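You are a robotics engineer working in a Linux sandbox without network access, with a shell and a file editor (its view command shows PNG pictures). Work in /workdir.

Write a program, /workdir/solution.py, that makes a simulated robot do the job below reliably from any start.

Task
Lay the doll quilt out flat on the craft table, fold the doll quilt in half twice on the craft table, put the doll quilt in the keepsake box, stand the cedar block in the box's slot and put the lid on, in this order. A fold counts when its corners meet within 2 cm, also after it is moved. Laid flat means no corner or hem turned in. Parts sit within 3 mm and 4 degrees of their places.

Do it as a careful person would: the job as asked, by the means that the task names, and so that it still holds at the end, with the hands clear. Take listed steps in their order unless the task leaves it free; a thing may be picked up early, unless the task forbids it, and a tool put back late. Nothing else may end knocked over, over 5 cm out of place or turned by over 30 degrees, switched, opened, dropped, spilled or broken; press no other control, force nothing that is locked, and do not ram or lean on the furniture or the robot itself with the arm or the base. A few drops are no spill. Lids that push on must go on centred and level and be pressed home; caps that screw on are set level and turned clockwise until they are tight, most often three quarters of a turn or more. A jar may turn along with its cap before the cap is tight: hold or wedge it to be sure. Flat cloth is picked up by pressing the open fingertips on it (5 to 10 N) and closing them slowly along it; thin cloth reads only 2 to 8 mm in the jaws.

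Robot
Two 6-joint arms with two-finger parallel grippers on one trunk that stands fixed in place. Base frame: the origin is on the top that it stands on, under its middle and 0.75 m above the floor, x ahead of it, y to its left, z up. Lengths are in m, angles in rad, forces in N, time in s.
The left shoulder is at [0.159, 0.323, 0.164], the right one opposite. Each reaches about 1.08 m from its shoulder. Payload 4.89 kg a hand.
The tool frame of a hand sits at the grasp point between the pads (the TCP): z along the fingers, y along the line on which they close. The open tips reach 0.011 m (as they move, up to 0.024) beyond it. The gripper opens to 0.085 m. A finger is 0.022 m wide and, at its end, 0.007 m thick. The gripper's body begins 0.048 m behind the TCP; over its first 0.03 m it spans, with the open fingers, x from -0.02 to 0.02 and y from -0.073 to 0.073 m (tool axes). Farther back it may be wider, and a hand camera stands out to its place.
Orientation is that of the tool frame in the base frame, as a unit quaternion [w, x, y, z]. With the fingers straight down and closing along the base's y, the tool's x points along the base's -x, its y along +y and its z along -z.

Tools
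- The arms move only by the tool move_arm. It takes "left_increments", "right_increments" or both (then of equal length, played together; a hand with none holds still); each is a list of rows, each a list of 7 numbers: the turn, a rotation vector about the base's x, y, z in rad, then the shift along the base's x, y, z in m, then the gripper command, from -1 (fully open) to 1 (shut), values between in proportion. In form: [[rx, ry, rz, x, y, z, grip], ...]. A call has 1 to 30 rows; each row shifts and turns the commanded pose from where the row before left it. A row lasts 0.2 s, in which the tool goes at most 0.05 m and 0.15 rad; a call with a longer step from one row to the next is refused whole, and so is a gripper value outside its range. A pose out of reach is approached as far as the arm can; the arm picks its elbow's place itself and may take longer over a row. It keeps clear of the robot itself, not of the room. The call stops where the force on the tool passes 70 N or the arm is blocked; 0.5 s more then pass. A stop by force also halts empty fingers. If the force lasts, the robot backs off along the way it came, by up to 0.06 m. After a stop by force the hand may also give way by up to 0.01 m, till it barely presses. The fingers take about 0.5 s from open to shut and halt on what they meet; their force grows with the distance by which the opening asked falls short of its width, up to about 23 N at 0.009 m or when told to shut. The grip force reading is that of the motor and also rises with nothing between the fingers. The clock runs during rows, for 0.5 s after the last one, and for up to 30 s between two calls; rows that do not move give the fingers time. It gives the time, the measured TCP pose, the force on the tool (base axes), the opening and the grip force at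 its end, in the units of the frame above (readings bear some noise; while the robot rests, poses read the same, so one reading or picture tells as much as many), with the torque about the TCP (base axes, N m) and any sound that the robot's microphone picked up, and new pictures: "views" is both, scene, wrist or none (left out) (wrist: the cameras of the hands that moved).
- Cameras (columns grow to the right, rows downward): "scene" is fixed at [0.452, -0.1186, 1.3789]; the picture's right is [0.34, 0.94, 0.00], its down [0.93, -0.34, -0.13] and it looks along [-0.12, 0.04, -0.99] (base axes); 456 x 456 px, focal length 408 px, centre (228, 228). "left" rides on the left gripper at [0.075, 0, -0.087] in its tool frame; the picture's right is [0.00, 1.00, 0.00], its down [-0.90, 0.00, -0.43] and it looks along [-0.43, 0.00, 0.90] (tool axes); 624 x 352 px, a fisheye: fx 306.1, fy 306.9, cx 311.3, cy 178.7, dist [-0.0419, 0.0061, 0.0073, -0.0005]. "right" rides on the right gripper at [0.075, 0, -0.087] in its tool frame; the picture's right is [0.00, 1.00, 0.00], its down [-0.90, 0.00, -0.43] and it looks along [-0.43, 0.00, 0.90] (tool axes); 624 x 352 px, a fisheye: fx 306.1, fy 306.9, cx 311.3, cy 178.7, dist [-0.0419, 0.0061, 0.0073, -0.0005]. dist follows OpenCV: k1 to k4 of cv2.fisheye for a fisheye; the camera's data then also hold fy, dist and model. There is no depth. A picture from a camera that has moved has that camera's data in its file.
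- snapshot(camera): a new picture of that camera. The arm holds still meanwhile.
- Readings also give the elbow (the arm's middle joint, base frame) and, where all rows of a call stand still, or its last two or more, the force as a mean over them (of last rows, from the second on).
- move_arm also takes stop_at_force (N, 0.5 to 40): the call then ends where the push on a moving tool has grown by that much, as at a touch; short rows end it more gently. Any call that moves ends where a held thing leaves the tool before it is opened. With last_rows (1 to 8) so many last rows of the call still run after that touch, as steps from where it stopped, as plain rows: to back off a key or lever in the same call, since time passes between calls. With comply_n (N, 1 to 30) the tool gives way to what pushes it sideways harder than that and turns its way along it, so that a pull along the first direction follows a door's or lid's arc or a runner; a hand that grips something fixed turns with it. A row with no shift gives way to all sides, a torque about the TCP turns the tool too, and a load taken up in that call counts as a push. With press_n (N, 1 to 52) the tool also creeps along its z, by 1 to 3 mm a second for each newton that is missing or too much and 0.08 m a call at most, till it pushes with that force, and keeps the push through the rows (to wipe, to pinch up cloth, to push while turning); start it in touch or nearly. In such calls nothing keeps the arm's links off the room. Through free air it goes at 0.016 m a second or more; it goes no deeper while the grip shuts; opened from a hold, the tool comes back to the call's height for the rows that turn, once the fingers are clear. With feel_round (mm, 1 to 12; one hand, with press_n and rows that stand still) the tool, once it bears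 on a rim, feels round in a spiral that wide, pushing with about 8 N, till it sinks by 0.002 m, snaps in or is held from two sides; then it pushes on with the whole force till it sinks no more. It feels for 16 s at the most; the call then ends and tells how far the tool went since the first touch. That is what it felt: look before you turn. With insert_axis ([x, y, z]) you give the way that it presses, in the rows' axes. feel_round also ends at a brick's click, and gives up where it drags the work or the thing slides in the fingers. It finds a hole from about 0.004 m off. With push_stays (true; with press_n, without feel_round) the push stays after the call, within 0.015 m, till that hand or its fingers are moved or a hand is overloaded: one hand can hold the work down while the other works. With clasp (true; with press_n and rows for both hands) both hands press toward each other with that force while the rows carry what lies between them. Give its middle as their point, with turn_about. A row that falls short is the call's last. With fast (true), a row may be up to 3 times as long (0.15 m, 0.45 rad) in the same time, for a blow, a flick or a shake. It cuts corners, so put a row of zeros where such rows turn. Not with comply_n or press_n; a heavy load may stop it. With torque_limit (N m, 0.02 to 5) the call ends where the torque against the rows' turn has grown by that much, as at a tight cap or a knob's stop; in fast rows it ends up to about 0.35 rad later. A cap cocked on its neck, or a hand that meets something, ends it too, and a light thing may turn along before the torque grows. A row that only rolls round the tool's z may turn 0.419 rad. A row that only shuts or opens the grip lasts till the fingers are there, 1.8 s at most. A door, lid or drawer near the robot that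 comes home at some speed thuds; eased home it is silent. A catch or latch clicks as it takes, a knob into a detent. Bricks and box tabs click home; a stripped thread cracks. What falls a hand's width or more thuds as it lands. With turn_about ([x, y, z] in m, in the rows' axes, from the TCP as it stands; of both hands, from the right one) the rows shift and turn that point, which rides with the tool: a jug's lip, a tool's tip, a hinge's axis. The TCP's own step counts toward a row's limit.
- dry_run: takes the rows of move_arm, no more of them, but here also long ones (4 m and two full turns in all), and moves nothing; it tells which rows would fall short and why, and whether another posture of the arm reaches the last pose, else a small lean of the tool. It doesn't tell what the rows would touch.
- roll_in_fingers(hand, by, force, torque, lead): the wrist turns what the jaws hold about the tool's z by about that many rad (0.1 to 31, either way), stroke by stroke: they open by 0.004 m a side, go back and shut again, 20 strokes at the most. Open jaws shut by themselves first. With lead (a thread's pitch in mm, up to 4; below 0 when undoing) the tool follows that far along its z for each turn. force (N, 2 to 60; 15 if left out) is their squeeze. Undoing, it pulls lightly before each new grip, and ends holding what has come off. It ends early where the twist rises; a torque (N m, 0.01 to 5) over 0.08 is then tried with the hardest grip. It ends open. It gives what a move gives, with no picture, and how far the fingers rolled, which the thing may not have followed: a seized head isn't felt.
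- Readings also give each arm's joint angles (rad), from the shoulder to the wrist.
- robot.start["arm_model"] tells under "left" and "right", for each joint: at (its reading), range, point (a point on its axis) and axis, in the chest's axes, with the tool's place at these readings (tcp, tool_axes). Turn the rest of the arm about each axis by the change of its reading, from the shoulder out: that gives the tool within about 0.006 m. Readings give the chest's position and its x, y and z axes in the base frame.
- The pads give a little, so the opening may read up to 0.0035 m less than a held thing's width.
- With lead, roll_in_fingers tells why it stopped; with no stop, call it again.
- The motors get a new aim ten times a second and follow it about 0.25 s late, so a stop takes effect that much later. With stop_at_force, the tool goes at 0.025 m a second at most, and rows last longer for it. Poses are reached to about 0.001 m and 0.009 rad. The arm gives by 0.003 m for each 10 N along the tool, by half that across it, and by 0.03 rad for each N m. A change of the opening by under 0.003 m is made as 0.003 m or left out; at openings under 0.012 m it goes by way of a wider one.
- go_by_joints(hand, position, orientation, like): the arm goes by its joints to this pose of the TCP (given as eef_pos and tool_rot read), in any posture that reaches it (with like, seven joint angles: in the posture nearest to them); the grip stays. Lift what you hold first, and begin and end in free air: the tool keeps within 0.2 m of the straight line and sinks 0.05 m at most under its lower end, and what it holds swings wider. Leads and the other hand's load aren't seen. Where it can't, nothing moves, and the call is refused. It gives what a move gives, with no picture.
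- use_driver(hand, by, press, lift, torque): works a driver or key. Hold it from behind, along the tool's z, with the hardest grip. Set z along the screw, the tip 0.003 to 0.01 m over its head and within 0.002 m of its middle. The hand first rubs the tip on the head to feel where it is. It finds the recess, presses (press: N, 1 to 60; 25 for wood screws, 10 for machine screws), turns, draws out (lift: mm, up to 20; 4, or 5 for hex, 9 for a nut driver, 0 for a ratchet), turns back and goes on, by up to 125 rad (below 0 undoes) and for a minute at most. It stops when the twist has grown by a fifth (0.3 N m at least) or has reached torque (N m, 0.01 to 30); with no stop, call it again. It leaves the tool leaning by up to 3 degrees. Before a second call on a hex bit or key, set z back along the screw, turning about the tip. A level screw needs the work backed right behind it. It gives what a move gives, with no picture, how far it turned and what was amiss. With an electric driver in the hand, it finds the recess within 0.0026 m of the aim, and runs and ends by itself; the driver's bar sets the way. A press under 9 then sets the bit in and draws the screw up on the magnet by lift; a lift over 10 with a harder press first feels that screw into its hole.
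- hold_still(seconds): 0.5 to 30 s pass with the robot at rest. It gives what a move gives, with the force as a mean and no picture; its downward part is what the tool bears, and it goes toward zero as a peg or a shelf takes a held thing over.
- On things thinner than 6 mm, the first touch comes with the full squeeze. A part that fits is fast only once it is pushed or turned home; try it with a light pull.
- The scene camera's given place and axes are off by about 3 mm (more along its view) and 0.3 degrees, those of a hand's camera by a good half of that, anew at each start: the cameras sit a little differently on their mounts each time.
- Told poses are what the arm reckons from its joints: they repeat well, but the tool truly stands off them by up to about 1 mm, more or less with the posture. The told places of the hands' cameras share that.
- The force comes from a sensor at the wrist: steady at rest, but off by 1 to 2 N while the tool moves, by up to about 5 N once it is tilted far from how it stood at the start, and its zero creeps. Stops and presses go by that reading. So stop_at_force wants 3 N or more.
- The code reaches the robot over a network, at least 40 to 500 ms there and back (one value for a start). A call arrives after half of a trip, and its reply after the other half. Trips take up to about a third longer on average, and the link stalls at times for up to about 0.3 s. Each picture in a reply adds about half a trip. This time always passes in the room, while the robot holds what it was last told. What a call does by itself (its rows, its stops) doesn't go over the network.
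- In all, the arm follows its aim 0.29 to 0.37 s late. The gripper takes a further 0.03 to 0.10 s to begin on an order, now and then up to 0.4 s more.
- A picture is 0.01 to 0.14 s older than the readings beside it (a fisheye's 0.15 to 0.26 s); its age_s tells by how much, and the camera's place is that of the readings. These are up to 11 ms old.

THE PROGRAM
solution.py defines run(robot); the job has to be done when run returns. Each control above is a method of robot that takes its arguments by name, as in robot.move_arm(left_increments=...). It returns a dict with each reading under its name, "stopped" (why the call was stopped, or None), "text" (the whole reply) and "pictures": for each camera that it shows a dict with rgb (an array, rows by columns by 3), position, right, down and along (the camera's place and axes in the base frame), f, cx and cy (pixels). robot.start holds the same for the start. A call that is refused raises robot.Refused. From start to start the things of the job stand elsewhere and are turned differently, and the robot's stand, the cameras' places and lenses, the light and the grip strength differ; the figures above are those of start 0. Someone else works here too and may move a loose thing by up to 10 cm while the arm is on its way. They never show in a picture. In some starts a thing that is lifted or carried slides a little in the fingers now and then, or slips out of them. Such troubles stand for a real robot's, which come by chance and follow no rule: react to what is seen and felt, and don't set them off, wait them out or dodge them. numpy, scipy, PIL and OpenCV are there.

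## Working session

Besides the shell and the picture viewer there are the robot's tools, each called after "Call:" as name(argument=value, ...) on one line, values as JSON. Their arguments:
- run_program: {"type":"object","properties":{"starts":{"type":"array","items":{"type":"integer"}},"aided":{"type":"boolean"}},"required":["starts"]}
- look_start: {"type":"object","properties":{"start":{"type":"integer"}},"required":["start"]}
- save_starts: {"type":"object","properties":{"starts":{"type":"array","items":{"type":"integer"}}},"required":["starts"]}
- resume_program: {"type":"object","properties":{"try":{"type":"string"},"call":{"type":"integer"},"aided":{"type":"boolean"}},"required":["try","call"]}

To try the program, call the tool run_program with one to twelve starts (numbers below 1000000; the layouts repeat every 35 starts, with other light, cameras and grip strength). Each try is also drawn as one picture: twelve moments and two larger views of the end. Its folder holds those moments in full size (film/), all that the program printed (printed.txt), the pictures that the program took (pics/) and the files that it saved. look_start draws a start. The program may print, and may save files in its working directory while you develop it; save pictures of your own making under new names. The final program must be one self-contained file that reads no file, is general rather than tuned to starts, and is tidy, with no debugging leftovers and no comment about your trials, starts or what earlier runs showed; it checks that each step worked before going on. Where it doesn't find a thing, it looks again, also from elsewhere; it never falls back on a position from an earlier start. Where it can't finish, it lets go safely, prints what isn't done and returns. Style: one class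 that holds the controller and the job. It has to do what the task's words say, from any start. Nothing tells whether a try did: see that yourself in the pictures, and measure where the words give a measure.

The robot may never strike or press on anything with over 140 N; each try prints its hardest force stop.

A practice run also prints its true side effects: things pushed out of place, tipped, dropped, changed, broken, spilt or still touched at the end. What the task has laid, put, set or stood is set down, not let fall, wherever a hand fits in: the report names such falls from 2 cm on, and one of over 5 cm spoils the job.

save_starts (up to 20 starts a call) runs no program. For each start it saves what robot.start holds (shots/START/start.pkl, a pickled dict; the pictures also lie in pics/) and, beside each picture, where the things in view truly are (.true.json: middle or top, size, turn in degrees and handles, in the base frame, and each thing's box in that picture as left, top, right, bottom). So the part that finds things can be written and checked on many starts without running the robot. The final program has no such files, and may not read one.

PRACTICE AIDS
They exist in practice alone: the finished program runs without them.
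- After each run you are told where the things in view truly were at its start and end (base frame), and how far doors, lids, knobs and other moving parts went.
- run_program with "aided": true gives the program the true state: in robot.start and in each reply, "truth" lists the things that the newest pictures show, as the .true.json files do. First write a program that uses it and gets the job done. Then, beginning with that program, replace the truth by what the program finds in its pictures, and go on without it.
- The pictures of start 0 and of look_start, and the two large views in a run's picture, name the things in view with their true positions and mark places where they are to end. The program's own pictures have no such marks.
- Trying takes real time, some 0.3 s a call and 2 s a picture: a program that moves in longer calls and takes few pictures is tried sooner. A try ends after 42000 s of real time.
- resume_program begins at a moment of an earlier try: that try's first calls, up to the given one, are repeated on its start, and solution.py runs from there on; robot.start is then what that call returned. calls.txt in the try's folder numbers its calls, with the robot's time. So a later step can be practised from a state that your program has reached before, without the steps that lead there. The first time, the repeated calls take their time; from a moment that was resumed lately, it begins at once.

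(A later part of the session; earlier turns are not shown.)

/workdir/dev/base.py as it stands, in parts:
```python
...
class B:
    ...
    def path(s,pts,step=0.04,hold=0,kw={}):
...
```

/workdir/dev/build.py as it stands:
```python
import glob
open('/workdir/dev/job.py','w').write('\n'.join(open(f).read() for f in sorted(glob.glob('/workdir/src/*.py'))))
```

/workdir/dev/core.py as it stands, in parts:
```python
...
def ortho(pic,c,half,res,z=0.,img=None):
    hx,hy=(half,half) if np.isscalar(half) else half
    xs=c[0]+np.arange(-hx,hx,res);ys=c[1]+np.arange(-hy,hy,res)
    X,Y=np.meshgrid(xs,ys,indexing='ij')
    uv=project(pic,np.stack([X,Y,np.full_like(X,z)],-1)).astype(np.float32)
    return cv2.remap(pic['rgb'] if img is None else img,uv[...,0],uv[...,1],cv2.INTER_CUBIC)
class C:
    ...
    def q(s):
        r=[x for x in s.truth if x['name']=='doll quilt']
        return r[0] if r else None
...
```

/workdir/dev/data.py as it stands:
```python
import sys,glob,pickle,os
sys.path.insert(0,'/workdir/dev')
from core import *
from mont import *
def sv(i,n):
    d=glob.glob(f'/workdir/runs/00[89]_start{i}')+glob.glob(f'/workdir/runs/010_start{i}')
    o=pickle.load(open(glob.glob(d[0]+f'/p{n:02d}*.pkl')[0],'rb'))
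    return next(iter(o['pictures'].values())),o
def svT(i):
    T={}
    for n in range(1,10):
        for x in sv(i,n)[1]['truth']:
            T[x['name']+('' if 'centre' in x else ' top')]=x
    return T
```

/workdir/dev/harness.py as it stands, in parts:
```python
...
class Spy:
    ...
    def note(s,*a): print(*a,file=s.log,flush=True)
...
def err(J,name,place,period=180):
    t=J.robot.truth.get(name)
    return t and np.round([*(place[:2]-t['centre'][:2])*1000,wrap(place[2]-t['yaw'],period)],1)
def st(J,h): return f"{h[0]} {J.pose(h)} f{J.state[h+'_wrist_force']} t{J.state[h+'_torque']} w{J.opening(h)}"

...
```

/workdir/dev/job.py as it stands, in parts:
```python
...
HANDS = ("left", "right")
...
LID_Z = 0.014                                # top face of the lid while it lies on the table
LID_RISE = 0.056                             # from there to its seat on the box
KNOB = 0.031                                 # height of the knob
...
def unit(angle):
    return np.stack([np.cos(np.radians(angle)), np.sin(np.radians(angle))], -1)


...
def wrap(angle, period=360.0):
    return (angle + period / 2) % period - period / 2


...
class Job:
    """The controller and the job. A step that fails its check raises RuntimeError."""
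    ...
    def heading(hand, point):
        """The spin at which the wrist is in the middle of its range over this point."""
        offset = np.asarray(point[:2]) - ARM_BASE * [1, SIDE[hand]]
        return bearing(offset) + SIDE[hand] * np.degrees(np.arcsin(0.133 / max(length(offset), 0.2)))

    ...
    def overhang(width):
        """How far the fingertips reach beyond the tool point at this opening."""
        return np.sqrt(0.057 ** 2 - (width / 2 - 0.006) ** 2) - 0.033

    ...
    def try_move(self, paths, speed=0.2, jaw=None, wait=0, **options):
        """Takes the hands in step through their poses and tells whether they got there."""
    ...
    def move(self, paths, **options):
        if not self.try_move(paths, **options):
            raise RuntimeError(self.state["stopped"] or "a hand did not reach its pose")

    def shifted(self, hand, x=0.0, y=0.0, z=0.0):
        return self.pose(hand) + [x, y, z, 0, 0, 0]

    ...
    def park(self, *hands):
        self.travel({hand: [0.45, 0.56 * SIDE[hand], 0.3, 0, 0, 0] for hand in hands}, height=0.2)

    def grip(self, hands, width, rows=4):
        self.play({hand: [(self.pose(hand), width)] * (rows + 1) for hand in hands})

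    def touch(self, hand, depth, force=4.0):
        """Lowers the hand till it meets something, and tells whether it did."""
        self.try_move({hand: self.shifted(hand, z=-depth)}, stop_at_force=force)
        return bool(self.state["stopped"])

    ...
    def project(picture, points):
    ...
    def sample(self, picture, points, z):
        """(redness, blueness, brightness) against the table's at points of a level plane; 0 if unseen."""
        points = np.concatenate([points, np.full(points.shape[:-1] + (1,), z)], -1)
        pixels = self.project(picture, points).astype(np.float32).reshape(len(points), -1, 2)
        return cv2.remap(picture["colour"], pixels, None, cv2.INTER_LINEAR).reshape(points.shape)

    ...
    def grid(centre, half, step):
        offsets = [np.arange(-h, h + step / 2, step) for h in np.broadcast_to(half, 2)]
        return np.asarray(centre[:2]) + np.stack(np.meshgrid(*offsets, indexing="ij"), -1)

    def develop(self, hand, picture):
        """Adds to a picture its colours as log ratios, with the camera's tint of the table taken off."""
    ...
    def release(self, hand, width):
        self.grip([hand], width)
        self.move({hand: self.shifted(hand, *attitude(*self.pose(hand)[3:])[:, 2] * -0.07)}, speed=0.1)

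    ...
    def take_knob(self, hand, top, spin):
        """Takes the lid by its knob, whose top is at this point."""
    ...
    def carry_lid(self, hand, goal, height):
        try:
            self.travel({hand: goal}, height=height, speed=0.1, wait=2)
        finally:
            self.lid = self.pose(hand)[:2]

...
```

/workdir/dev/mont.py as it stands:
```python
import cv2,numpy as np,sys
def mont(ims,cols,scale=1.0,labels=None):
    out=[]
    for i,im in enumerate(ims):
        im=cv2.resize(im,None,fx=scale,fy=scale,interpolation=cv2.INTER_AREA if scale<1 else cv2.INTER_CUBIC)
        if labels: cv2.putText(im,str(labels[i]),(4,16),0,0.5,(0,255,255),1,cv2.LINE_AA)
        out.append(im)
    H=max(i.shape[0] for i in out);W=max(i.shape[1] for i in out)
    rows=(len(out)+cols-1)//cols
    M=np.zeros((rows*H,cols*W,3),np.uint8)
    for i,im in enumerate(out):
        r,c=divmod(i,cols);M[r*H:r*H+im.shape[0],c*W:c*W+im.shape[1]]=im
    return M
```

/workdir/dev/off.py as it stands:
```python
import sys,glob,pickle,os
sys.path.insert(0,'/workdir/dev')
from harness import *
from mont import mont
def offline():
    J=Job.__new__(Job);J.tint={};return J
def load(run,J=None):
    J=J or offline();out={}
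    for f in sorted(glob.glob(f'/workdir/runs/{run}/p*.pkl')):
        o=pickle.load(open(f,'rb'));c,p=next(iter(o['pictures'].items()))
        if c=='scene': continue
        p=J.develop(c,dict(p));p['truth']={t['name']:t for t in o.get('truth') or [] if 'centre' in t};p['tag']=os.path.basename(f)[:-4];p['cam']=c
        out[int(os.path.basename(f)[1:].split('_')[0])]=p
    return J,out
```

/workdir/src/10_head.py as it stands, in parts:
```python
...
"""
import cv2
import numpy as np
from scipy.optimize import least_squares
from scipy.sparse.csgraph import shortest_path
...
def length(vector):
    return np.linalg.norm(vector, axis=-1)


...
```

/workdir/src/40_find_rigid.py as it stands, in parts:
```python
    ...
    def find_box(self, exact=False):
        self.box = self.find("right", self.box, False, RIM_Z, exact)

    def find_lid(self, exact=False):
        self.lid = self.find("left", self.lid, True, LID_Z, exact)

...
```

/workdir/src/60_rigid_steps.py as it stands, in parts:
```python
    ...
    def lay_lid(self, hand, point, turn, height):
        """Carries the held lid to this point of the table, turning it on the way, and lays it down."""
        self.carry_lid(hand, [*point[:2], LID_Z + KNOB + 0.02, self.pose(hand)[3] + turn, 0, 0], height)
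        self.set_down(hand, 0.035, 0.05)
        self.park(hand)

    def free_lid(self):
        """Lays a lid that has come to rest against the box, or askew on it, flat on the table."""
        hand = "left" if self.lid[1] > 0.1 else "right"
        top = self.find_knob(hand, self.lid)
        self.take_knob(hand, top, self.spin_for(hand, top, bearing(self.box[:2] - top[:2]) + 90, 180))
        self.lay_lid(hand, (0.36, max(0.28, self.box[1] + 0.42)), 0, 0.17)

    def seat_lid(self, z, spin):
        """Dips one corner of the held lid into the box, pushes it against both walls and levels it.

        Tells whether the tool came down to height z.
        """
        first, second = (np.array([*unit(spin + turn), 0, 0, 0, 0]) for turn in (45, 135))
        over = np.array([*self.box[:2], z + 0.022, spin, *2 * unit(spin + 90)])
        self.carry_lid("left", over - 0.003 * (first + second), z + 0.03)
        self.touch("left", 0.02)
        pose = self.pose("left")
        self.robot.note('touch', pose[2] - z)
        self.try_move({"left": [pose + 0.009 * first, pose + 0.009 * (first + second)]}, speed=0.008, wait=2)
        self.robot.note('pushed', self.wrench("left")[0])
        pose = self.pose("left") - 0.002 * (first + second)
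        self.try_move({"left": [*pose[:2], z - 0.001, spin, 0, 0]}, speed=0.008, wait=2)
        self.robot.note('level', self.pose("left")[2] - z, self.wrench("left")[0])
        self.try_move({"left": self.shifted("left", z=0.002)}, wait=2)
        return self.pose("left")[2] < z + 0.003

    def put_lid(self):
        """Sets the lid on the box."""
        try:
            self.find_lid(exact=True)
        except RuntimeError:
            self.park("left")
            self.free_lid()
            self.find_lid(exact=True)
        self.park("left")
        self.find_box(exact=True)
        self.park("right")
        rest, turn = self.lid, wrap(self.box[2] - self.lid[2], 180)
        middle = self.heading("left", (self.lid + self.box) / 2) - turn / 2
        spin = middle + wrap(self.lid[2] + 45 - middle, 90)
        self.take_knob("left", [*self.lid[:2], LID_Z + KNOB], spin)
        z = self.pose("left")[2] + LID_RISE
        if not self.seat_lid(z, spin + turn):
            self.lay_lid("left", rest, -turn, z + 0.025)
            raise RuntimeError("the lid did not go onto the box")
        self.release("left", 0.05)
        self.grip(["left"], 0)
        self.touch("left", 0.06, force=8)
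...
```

```bash
cd /workdir && python dev/build.py && cat > solution.py <<'E'
import sys;sys.path.insert(0,'/workdir/dev')
from harness import *
@guarded
def run(robot):
    R=Spy(robot);J=Job(R)
    def T(tag):
        R.snapshot(camera='left');R.snapshot(camera='scene');t=R.truth['keepsake box lid'];b=R.truth['keepsake box']
        print(tag,{k:v for k,v in t.items() if k not in('name','box','size')},b['centre'],b['yaw'],st(J,'left'))
    J.park(*HANDS)
    J.find_lid(exact=True);print(err(J,'keepsake box lid',J.lid));J.park('left');J.find_box(exact=True);print(err(J,'keepsake box',J.box));J.park('right')
    rest, turn = J.lid, wrap(J.box[2] - J.lid[2], 180)
    middle = J.heading("left", (J.lid + J.box) / 2) - turn / 2
    spin = middle + wrap(J.lid[2] + 45 - middle, 90)
    J.take_knob("left", [*J.lid[:2], LID_Z + KNOB], spin);T('took')
    z = J.pose("left")[2] + LID_RISE;spin+=turn
    first, second = (np.array([*unit(spin + turn), 0, 0, 0, 0]) for turn in (45, 135))
    over = np.array([*J.box[:2], z + 0.022, spin, *2 * unit(spin + 90)])
    J.carry_lid("left", over - 0.003 * (first + second), z + 0.03);T('over')
    J.touch("left", 0.02);T('touch')
    pose = J.pose("left")
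    J.try_move({"left": [pose + 0.009 * first, pose + 0.009 * (first + second)]}, speed=0.008, wait=2);T('pushed')
    pose = J.pose("left") - 0.002 * (first + second)
    J.try_move({"left": [*pose[:2], z - 0.001, spin, 0, 0]}, speed=0.008, wait=2);T('level')
    J.try_move({"left": J.shifted("left", z=0.002)}, wait=2)
    J.release('left',0.05);T('released')
E
```

```text
(no output)
```

Call:
run_program(starts=[25], aided=true)

```text
start 25: the program ran to its end; ended at 78 s after 45 calls; force stops 0; side effects: none; picture: runs/071_start25/film.png
truly, at the start (base frame, m): doll quilt middle [0.417, 0.044, 0.02], its own corners [[0.438, 0.013, 0.001], [0.511, 0.097, 0.007], [0.396, 0.168, 0.001], [0.307, -0.068, 0.002]], 28% lying open; craft table top [0.34, 0.05, 0.0], turned 90.0 degrees; keepsake box top [0.467, -0.24, 0.006], turned -86.0 degrees; keepsake box middle [0.486, -0.239, 0.032], turned -86.0 degrees; cedar block middle [0.605, 0.406, 0.009], turned 96.0 degrees; keepsake box lid middle [0.407, 0.426, 0.022], turned -162.0 degrees
truly, at the end (base frame, m): doll quilt middle [0.417, 0.044, 0.02], its own corners [[0.438, 0.013, 0.001], [0.511, 0.097, 0.007], [0.396, 0.168, 0.001], [0.307, -0.068, 0.002]], 28% lying open; craft table top [0.34, 0.05, 0.0], turned 90.0 degrees; keepsake box middle [0.481, -0.235, 0.032], turned -86.0 degrees; cedar block middle [0.605, 0.406, 0.009], turned 96.0 degrees; keepsake box lid middle [0.481, -0.236, 0.079], turned -86.0 degrees
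[-0.  -1.7  0.1]
[-0.1 -1.2  0.4]
took {'centre': [0.406, 0.424, 0.022], 'yaw': -162.0, 'tilt': 0, 'foot_top_z': [0.0, 0.044]} [0.486, -0.239, 0.032] -86.0 l [  0.407   0.424   0.041 -26.934  -0.165  -0.196] f[0.1, 0.0, 0.3] t[0.17, -0.1, 0.11] w0.0288
over {'centre': [0.489, -0.244, 0.095], 'yaw': -86.0, 'tilt': 3, 'foot_top_z': [0.064, 0.126]} [0.486, -0.239, 0.032] -86.0 l [ 0.489 -0.242  0.119 49.286 -1.949  1.501] f[0.0, -0.2, -3.0] t[0.04, 0.0, 0.02] w0.0288
touch {'centre': [0.489, -0.244, 0.086], 'yaw': -86.0, 'tilt': 2, 'foot_top_z': [0.057, 0.115]} [0.486, -0.239, 0.032] -86.0 l [ 0.488 -0.242  0.11  49.286 -1.749  1.34 ] f[0.0, -0.2, -2.1] t[0.05, -0.02, 0.03] w0.0288
pushed {'centre': [0.48, -0.234, 0.084], 'yaw': -86.0, 'tilt': 2, 'foot_top_z': [0.057, 0.111]} [0.481, -0.236, 0.032] -86.0 l [ 0.479 -0.234  0.11  49.286 -1.597  1.284] f[1.2, 0.1, -3.5] t[-0.05, -0.08, 0.12] w0.0288
level {'centre': [0.481, -0.236, 0.079], 'yaw': -86.0, 'tilt': 0, 'foot_top_z': [0.057, 0.101]} [0.481, -0.235, 0.032] -86.0 l [ 0.48  -0.236  0.105 49.542 -0.248  0.264] f[-3.5, 4.2, 15.6] t[0.15, 0.13, -0.02] w0.0288
released {'centre': [0.481, -0.236, 0.079], 'yaw': -86.0, 'tilt': 0, 'foot_top_z': [0.057, 0.101]} [0.481, -0.235, 0.032] -86.0 l [ 0.48  -0.236  0.168 49.542 -0.2    0.16 ] f[-0.3, -0.2, -1.0] t[0.02, -0.04, 0.0] w0.0505
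```

```bash
cd /workdir && python - <<'E'
s=open('src/60_rigid_steps.py').read()
i=s.index('    def seat_lid(')
s=s[:i]+'''    def seat_lid(self, z, spin):
        """Dips one corner of the held lid into the box, pushes it against both walls and levels it."""
        first, second = (np.array([*unit(spin + turn), 0, 0, 0, 0]) for turn in (45, 135))
        over = np.array([*self.box[:2], z + 0.024, spin, *2 * unit(spin + 90)])
        self.carry_lid("left", over - 0.003 * (first + second), z + 0.035)
        self.touch("left", 0.022)
        pose = self.pose("left")
        self.try_move({"left": [pose + 0.009 * first, pose + 0.009 * (first + second)]}, speed=0.008, wait=2)
        pose = self.pose("left") - 0.002 * (first + second)
        self.try_move({"left": [*pose[:2], pose[2] - 0.009, spin, 0, 0]}, speed=0.008, wait=2)
        self.try_move({"left": self.shifted("left", z=0.002)}, wait=2)
        self.release("left", 0.05)

    def put_lid(self):
        """Sets the lid on the box."""
        try:
            self.find_lid(exact=True)
        except RuntimeError:
            self.park("left")
            self.free_lid()
            self.find_lid(exact=True)
        self.park("left")
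        self.find_box(exact=True)
        self.park("right")
        rest, turn = self.lid, wrap(self.box[2] - self.lid[2], 180)
        middle = self.heading("left", (self.lid + self.box) / 2) - turn / 2
        spin = middle + wrap(self.lid[2] + 45 - middle, 90)
        self.take_knob("left", [*self.lid[:2], LID_Z + KNOB], spin)
        self.seat_lid(self.pose("left")[2] + LID_RISE, spin + turn)
        self.grip(["left"], 0)
        self.touch("left", 0.06, force=8)
        top = self.pose("left")[:3] - [0, 0, self.overhang(0)]
        self.robot.note("knob", top)
        self.move({"left": self.shifted("left", z=0.03)})
        rise = top[2] - (LID_Z + LID_RISE + KNOB)
        if rise > 0.002:
            self.take_knob("left", top, spin + turn)
            self.lay_lid("left", rest, -turn, top[2] + 0.025)
        if abs(rise) > 0.002:
            raise RuntimeError("the lid is not home on the box")
'''
open('src/60_rigid_steps.py','w').write(s)
E
python dev/build.py
cat > /tmp/v.py <<'E'
import sys;sys.path.insert(0,'/workdir/dev')
from data import *
for n in (7,8,9):
    p,o=sv(3,n);print(n,list(o['pictures']),np.round(p['position'],3),np.round(p['along'],2),np.round(p['down'],2))
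ims=[]
for i in range(0,12):
    p,o=sv(i,7);q=[t for t in o['truth'] if t['name']=='doll quilt'][0]
    for k in ('position','right','down','along'): p[k]=np.array(p[k])
    ims.append(ortho(p,q['centre'],0.19,0.001,0.005)[:,:,::-1].copy())
cv2.imwrite('viz/a.png',mont(ims,4,1,list(range(12))))
E
python /tmp/v.py
```

```text
7 ['left'] [0.544 0.11  0.361] [-0.  0. -1.] [ 1. -0. -0.]
8 ['left'] [0.472 0.051 0.301] [-0.  0. -1.] [ 0. -1. -0.]
9 ['right'] [0.473 0.17  0.3  ] [-0.  0. -1.] [-0.  1.  0.]
```

View /workdir/viz/a.png

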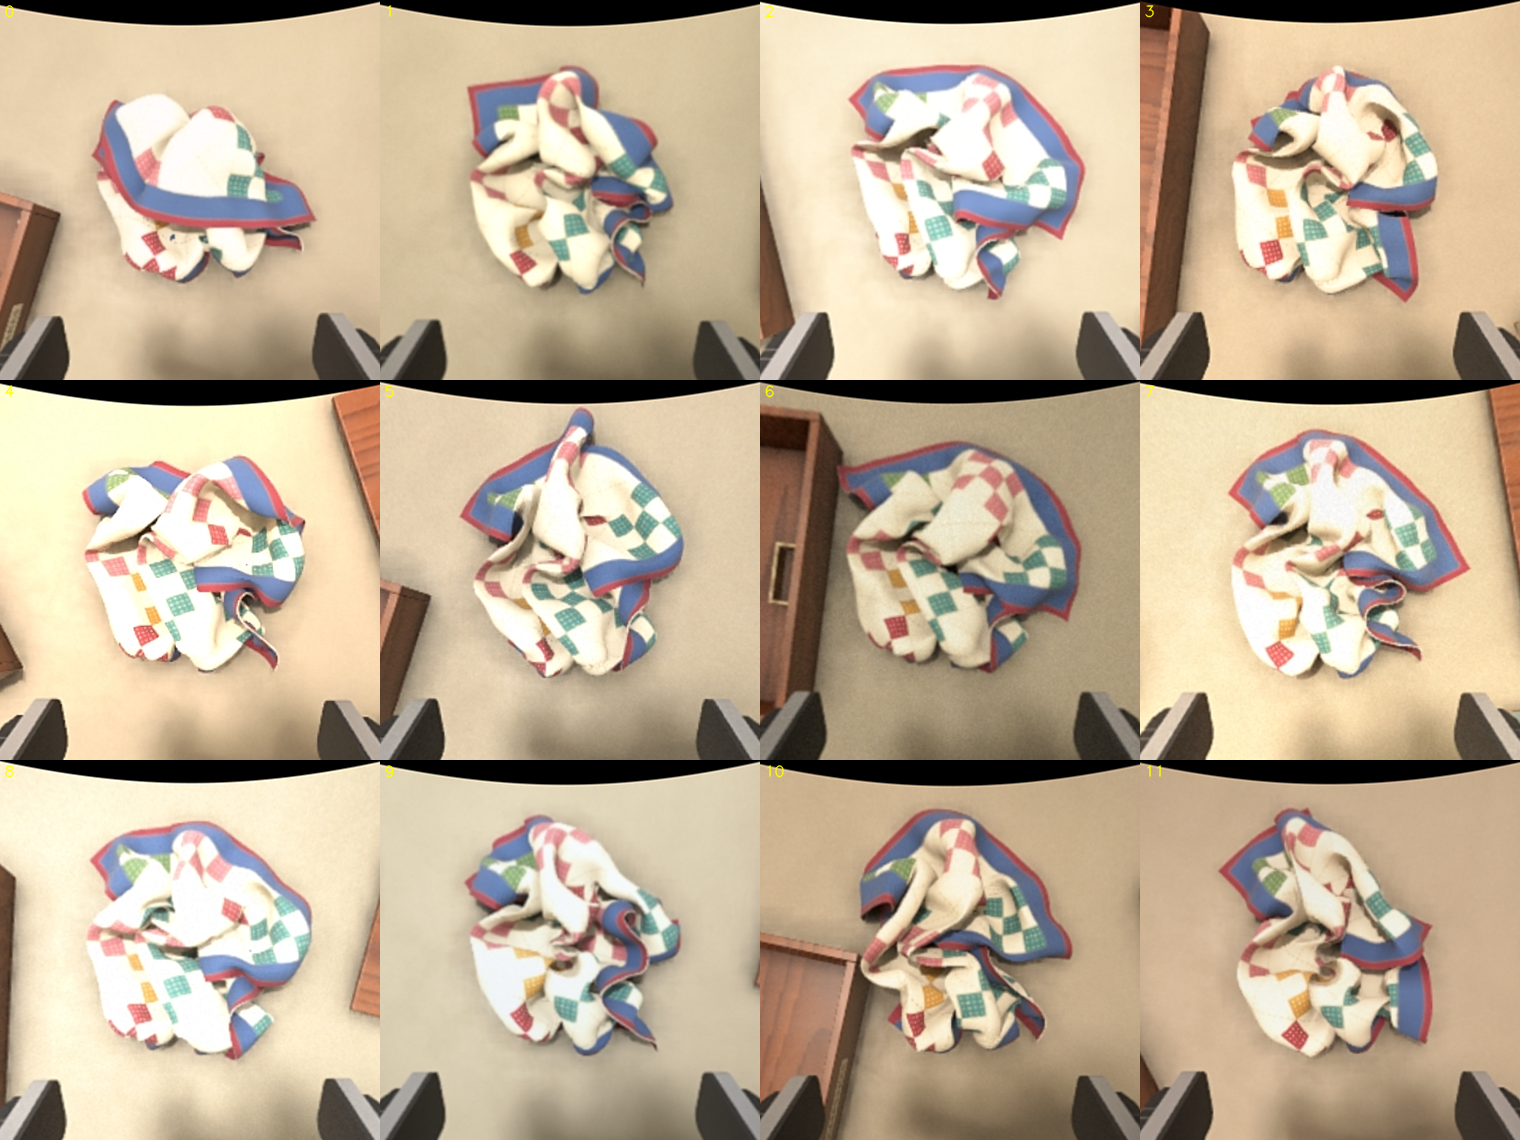

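```bash
cd /workdir && cat > /tmp/v.py <<'E'
import sys;sys.path.insert(0,'/workdir/dev')
from off import *
from data import sv
ims=[]
for i in (0,2,4,5,6,9,28,33):
    J=offline()
    J.develop('left',dict(sv(i,2)[0]))
    p,o=sv(i,7);q=[t for t in o['truth'] if t['name']=='doll quilt'][0]
    p=J.develop('left',dict(p))
    P=J.grid(q['centre'],0.19,0.002);c=J.sample(p,P,0.004)
    a,b,l=np.moveaxis(c,-1,0)
    blue=np.clip(np.minimum(b,0.6*(b-a))/0.46,0,1);red=np.clip(np.minimum(a,0.74*(a+b))/0.65,0,1)
    ims.append(np.uint8(np.dstack([blue,0*blue,red])*255))
    ims.append(np.uint8(np.clip(np.dstack([b*4,l*1.5,a*4])+0.5,0,1)*255))
cv2.imwrite('viz/a.png',mont(ims,4,2))
E
python /tmp/v.py
```

```text
(no output)
```

View /workdir/viz/a.png

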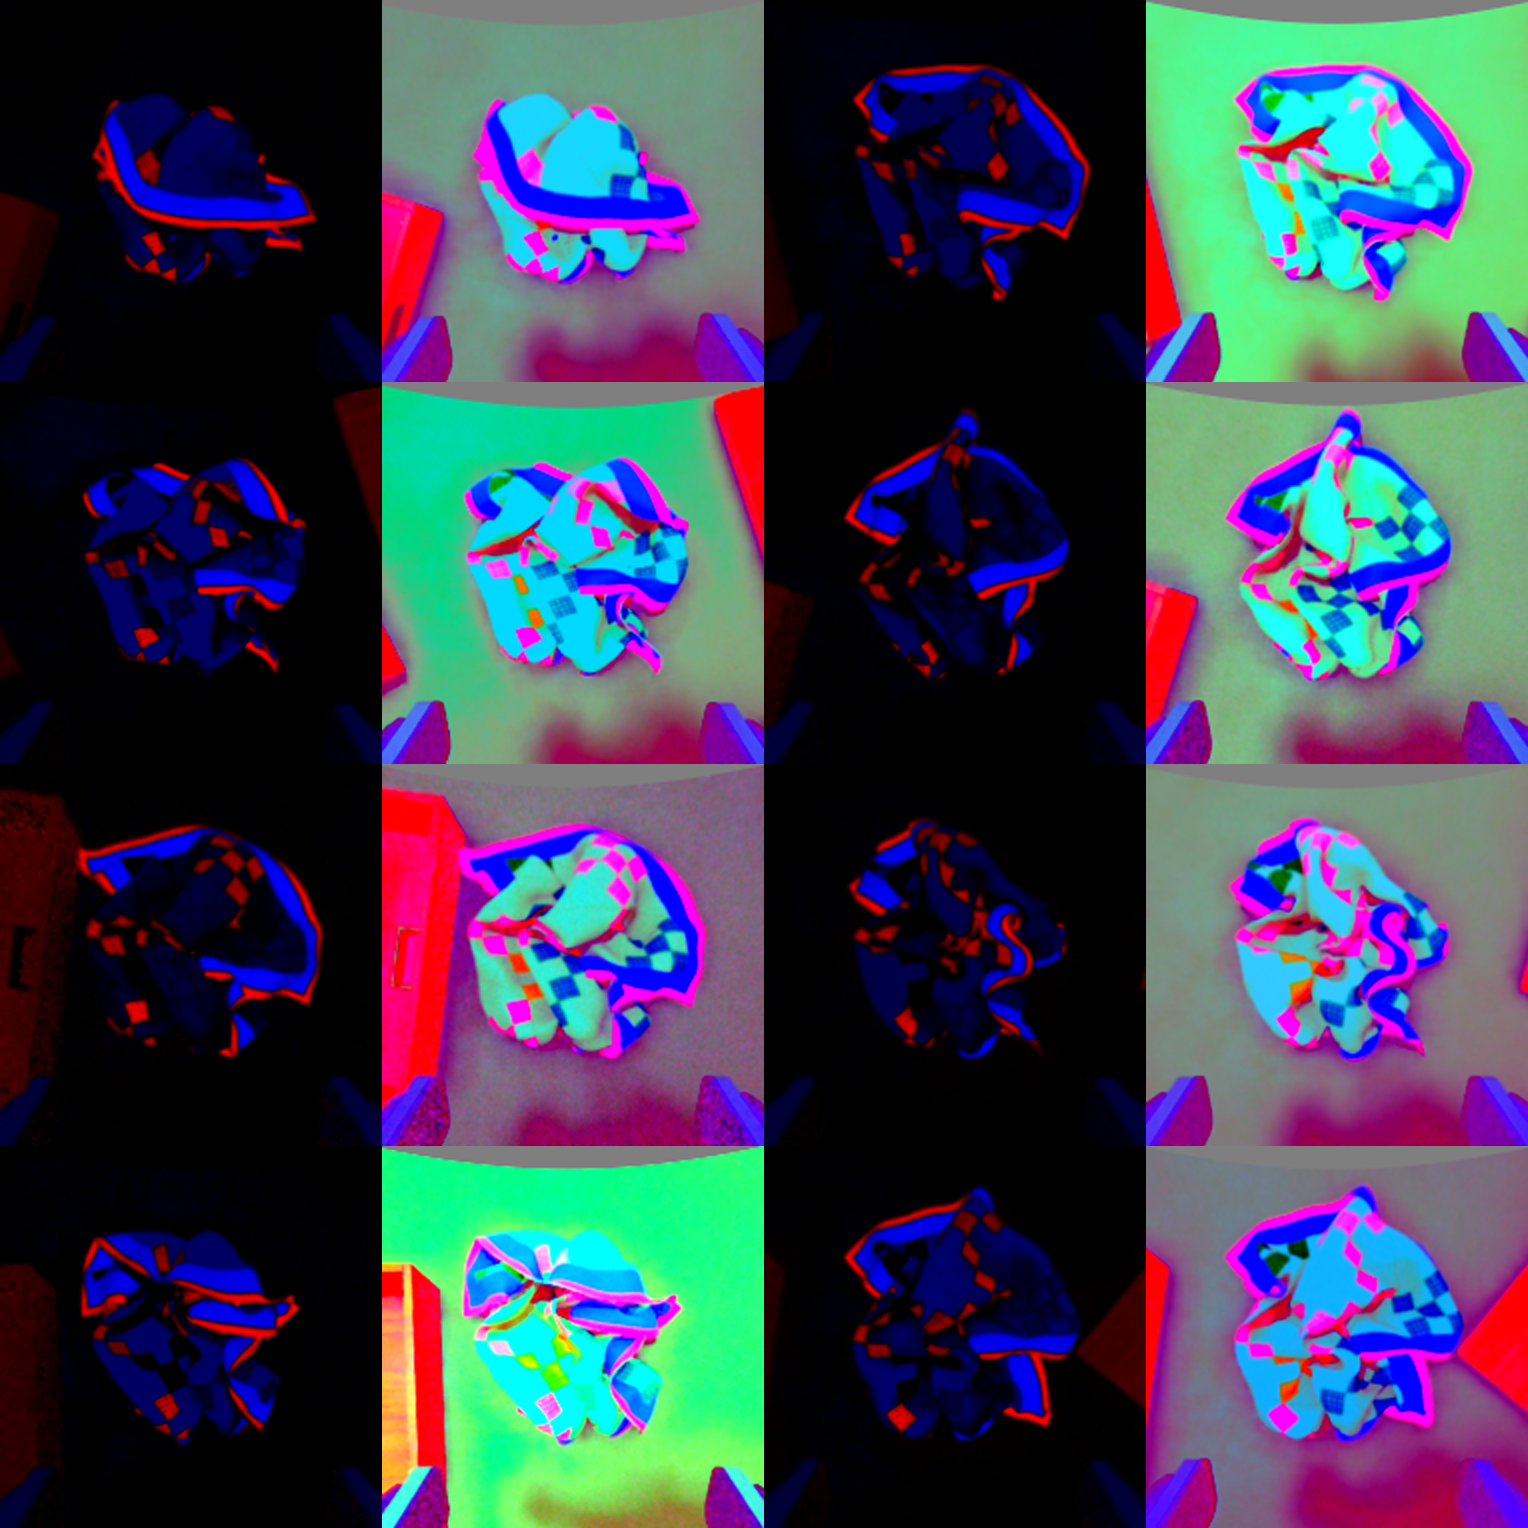

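```bash
cd /workdir && cat > src/45_find_quilt.py <<'E'
    # ------------------------------------------------------------------ seeing the quilt

    def cloth_map(self, picture, centre, half, step, z=0.003):
        """A plan view of the quilt: its red binding, its blue border and all that it covers."""
        points = self.grid(centre, half, step)
        redness, blueness, _ = np.moveaxis(self.sample(picture, points, z), -1, 0)
        rays = np.insert(points, 2, z, -1) - picture["position"]
        clear = (rays @ picture["down"] < 0.14 * (rays @ picture["along"])) & (points[..., 0] > 0.12)
        red = np.clip(np.minimum(redness, 0.74 * (redness + blueness)) / 0.65, 0, 1) * clear
        blue = np.clip(np.minimum(blueness, 0.6 * (blueness - redness)) / 0.46, 0, 1) * clear
        tinted = np.uint8((blueness > 0.07) & clear | (red > 0.45))
        disc = np.uint8(length(self.grid((0, 0), round(0.004 / step), 1)) < 0.004 / step + 0.5)
        count, labels = cv2.connectedComponents(cv2.morphologyEx(tinted, cv2.MORPH_CLOSE, disc))
        vivid = np.bincount(labels.ravel(), (np.maximum(red, blue) > 0.6).ravel(), count + 1)[1:]
        covered = binary_fill_holes(labels == 1 + vivid.argmax()) & (vivid.max() * step ** 2 > 0.0002)
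        return SimpleNamespace(points=points, step=step, red=red, blue=blue, covered=covered)

    @staticmethod
    def read(view, layer, points):
        """The values of one of a plan view's layers at these points."""
        index = (np.asarray(points) - view.points[0, 0]) / view.step
        return map_coordinates(np.float32(layer), np.moveaxis(index, -1, 0), order=1)

    def find_hems(self, view):
        """Points on the edge wherever a thin red binding runs beside the border, with outward bearings."""
        offsets = self.grid((0, 0), round(0.026 / view.step) * view.step, view.step)

        def band(layer, outward, inner, outer):
            inside = np.minimum(0.007 - np.abs(offsets @ unit(outward + 90)),
                                (outer - inner) / 2 - np.abs(offsets @ unit(outward) - (outer + inner) / 2))
            kernel = np.clip(inside / view.step + 0.5, 0, 1)
            return cv2.filter2D(layer, -1, kernel / kernel.sum(), borderType=cv2.BORDER_CONSTANT)

        turns = np.arange(0, 360, 7.5)
        scores = np.array([np.sqrt(np.maximum(0, (band(view.red, turn, -0.006, 0) - band(view.red, turn, 0.002, 0.008))
                                              * (band(view.blue, turn, -0.02, -0.008) - 0.2))) for turn in turns])
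        score, outward = scores.max(0), turns[scores.argmax(0)]
        ridge = np.all([score >= self.read(view, score, view.points + side * view.step * unit(outward))
                        for side in (-1, 1)], 0)
        order = np.argsort(-score[ridge])[:np.sum(score[ridge] > 0.33)]
        points, outward, chosen = view.points[ridge][order], outward[ridge][order], []
        for i, point in enumerate(points):
            if np.all(length(points[chosen] - point) > 0.006):
                chosen.append(i)
        return points[chosen], outward[chosen]

    def find_corners(self, view, points, outward):
        """The quilt's own corners: red tips at which two hems meet."""
        normals, tips = unit(outward), []
        turn = wrap(outward - outward[:, None])
        for i, j in np.argwhere((turn > 60) & (turn < 130) & (length(points - points[:, None]) < 0.045)):
            tip = np.linalg.solve(normals[[i, j]], (normals * points).sum(1)[[i, j]])
            arms = (tip - points[i]) @ unit(outward[i] + 90), (points[j] - tip) @ unit(outward[j] + 90)
            inside = tip - 0.006 * unit(outward[i] + turn[i, j] / 2)
            if 0.012 < min(arms) and max(arms) < 0.04 and self.read(view, view.red, [inside])[0] > 0.35:
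                tips.append(tip)
        tips, corners = np.reshape(tips, (-1, 2)), []
        while len(tips):
            near = length(tips - tips[0]) < 0.02
            corners.append(np.median(tips[near], 0))
            tips = tips[~near]
        return np.reshape(corners, (-1, 2))
E
sed -i 's/^import cv2$/from types import SimpleNamespace\n\nimport cv2/; s/^from scipy.optimize import least_squares/from scipy.ndimage import binary_fill_holes, map_coordinates\nfrom scipy.optimize import least_squares/' src/10_head.py
python dev/build.py
cat > dev/draw.py <<'E'
from off import *
def plan_img(J,p,view,sc=2):
    px=J.project(p,np.insert(view.points,2,0.003,-1)).astype(np.float32)
    im=cv2.remap(p['rgb'],px,None,cv2.INTER_LINEAR)[:,:,::-1].copy()
    im=cv2.resize(im,None,fx=sc,fy=sc,interpolation=cv2.INTER_CUBIC)
    f=lambda q:tuple(int(round(v)) for v in (((np.asarray(q)[:2]-view.points[0,0])/view.step+0.5)*sc)[::-1])
    cs,_=cv2.findContours(cv2.resize(np.uint8(view.covered),None,fx=sc,fy=sc,interpolation=0),cv2.RETR_EXTERNAL,cv2.CHAIN_APPROX_NONE)
    cv2.drawContours(im,cs,-1,(90,90,90),1)
    return im,f
def draw_hems(im,f,P,O,C):
    for q,o in zip(P,O): cv2.line(im,f(q),f(q+0.007*unit(o)),(0,130,0),1,cv2.LINE_AA)
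    for c in C: cv2.circle(im,f(c),5,(0,0,0),2)
E
cat > /tmp/v.py <<'E'
import sys;sys.path.insert(0,'/workdir/dev')
from draw import *
from data import sv
ims=[];ids=range(int(sys.argv[1]),int(sys.argv[2]))
for i in ids:
    J=offline()
    J.develop('left',dict(sv(i,2)[0]))
    p,o=sv(i,7);q=[t for t in o['truth'] if t['name']=='doll quilt'][0]
    p=J.develop('left',dict(p));p['down']=p['down'];t=time.time()
    v=J.cloth_map(p,q['centre'],0.16,0.002);P,O=J.find_hems(v);C=J.find_corners(v,P,O);t=time.time()-t
    im,f=plan_img(J,p,v);draw_hems(im,f,P,O,C)
    for c in q['own_corners']: cv2.drawMarker(im,f(c),(255,0,255),cv2.MARKER_CROSS,8)
    ims.append(im)
print(t)
cv2.imwrite('viz/a.png',mont(ims,5,1,list(ids)))
E
python /tmp/v.py 0 20
```

```text
0.15532755851745605
```

View /workdir/viz/a.png

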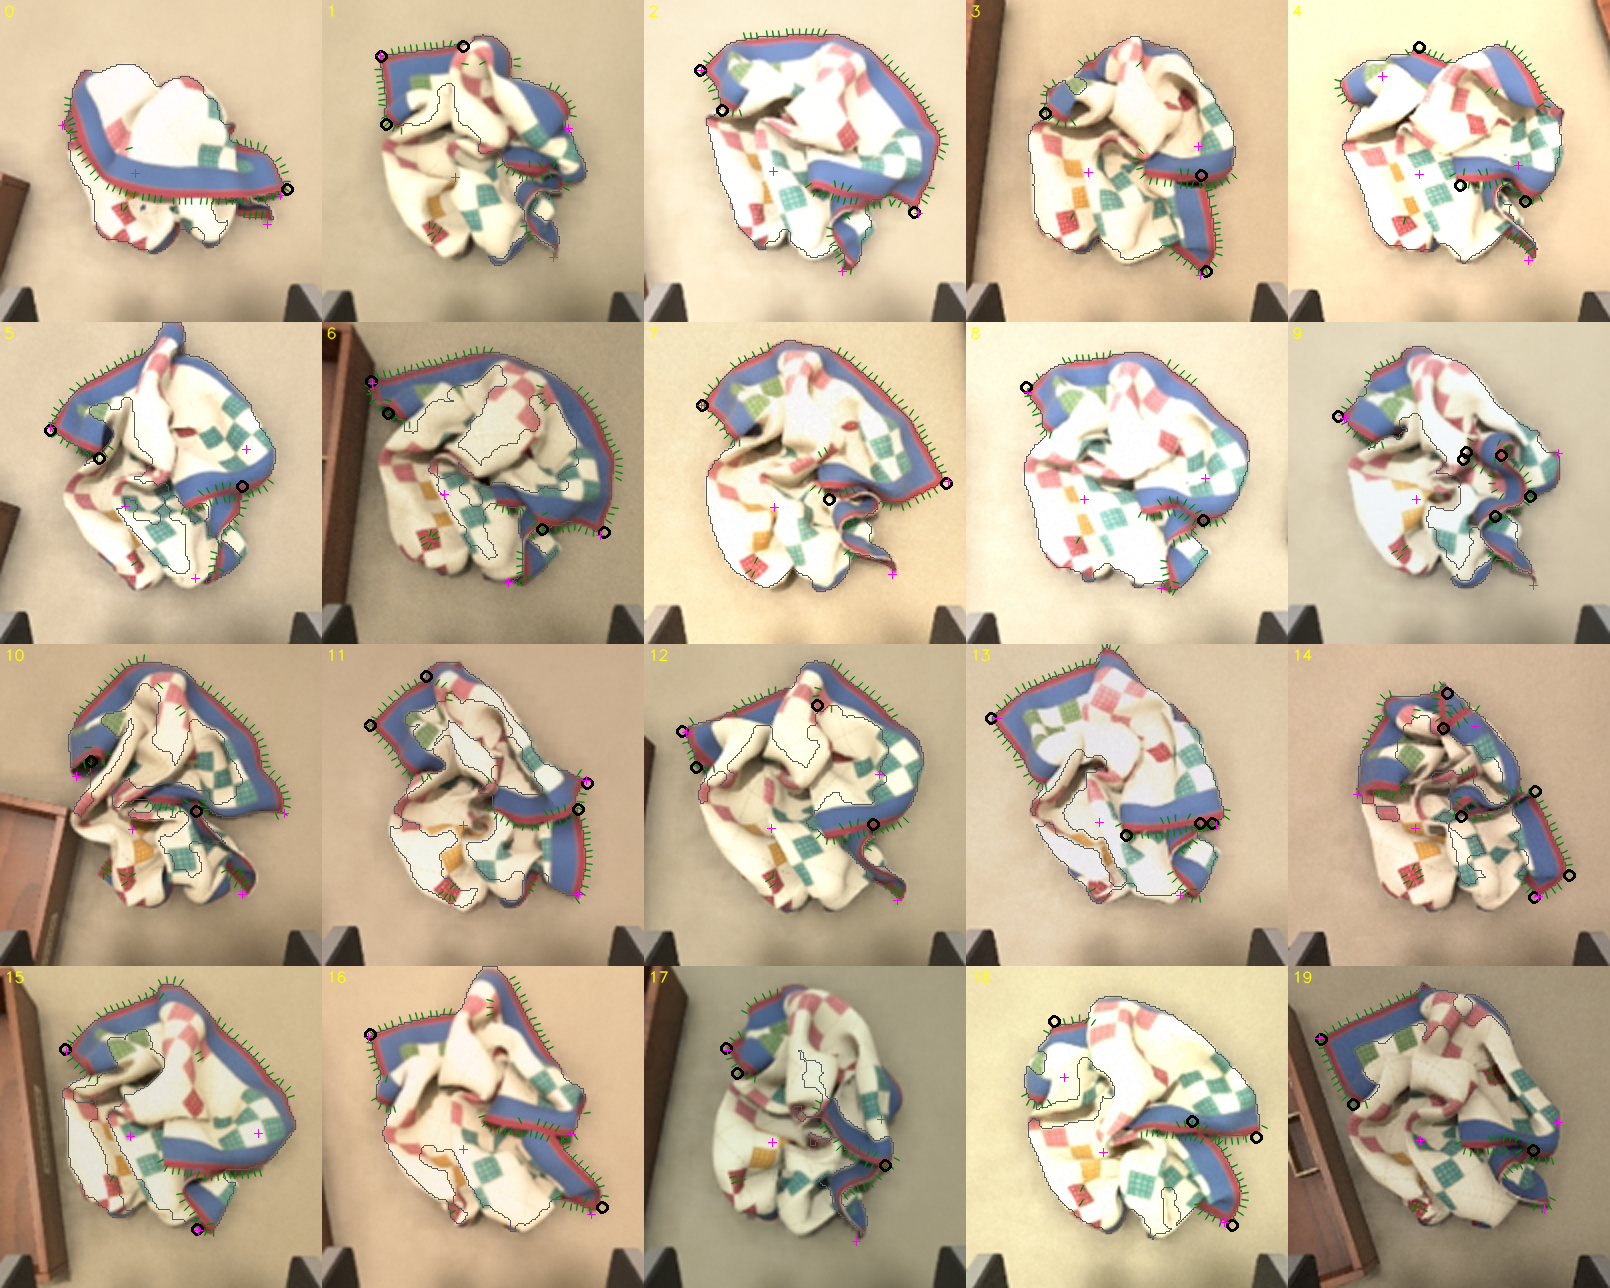

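```bash
cd /workdir && python - <<'E'
s=open('src/45_find_quilt.py').read()
s=s.replace("(band(view.blue, turn, -0.02, -0.008) - 0.2)","(band(view.blue, turn, -0.02, -0.008) - 0.3)").replace("> 0.33)]","> 0.3)]")
s=s.replace("""        return points[chosen], outward[chosen]
""","""        points, outward = points[chosen], outward[chosen]
        offset = points - points[:, None]
        in_line = ((length(offset) < 0.014) & (np.abs(wrap(outward - outward[:, None])) < 20)
                   & (np.abs((offset * unit(outward)).sum(-1)) < 0.003))
        return points[in_line.sum(1) > 1], outward[in_line.sum(1) > 1]
""")
s=s.replace("""            inside = tip - 0.006 * unit(outward[i] + turn[i, j] / 2)
            if 0.012 < min(arms) and max(arms) < 0.04 and self.read(view, view.red, [inside])[0] > 0.35:
""","""            middle = unit(outward[i] + turn[i, j] / 2)
            binding = np.linspace(tip - 0.005 * middle, points[[i, j]] - 0.003 * normals[[i, j]], 6)
            if (0.016 < min(arms) and max(arms) < 0.04 and self.read(view, view.red, binding).min() > 0.3
                    and self.read(view, view.blue, [tip - 0.021 * middle])[0] > 0.55):
""").replace("< 0.045)","< 0.05)").replace("(turn > 60)","(turn > 65)")
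s=s.replace("(blueness > 0.07)","(blueness > 0.045)")
open('src/45_find_quilt.py','w').write(s)
E
python dev/build.py; python /tmp/v.py 15 35
```

```text
0.17186856269836426
```

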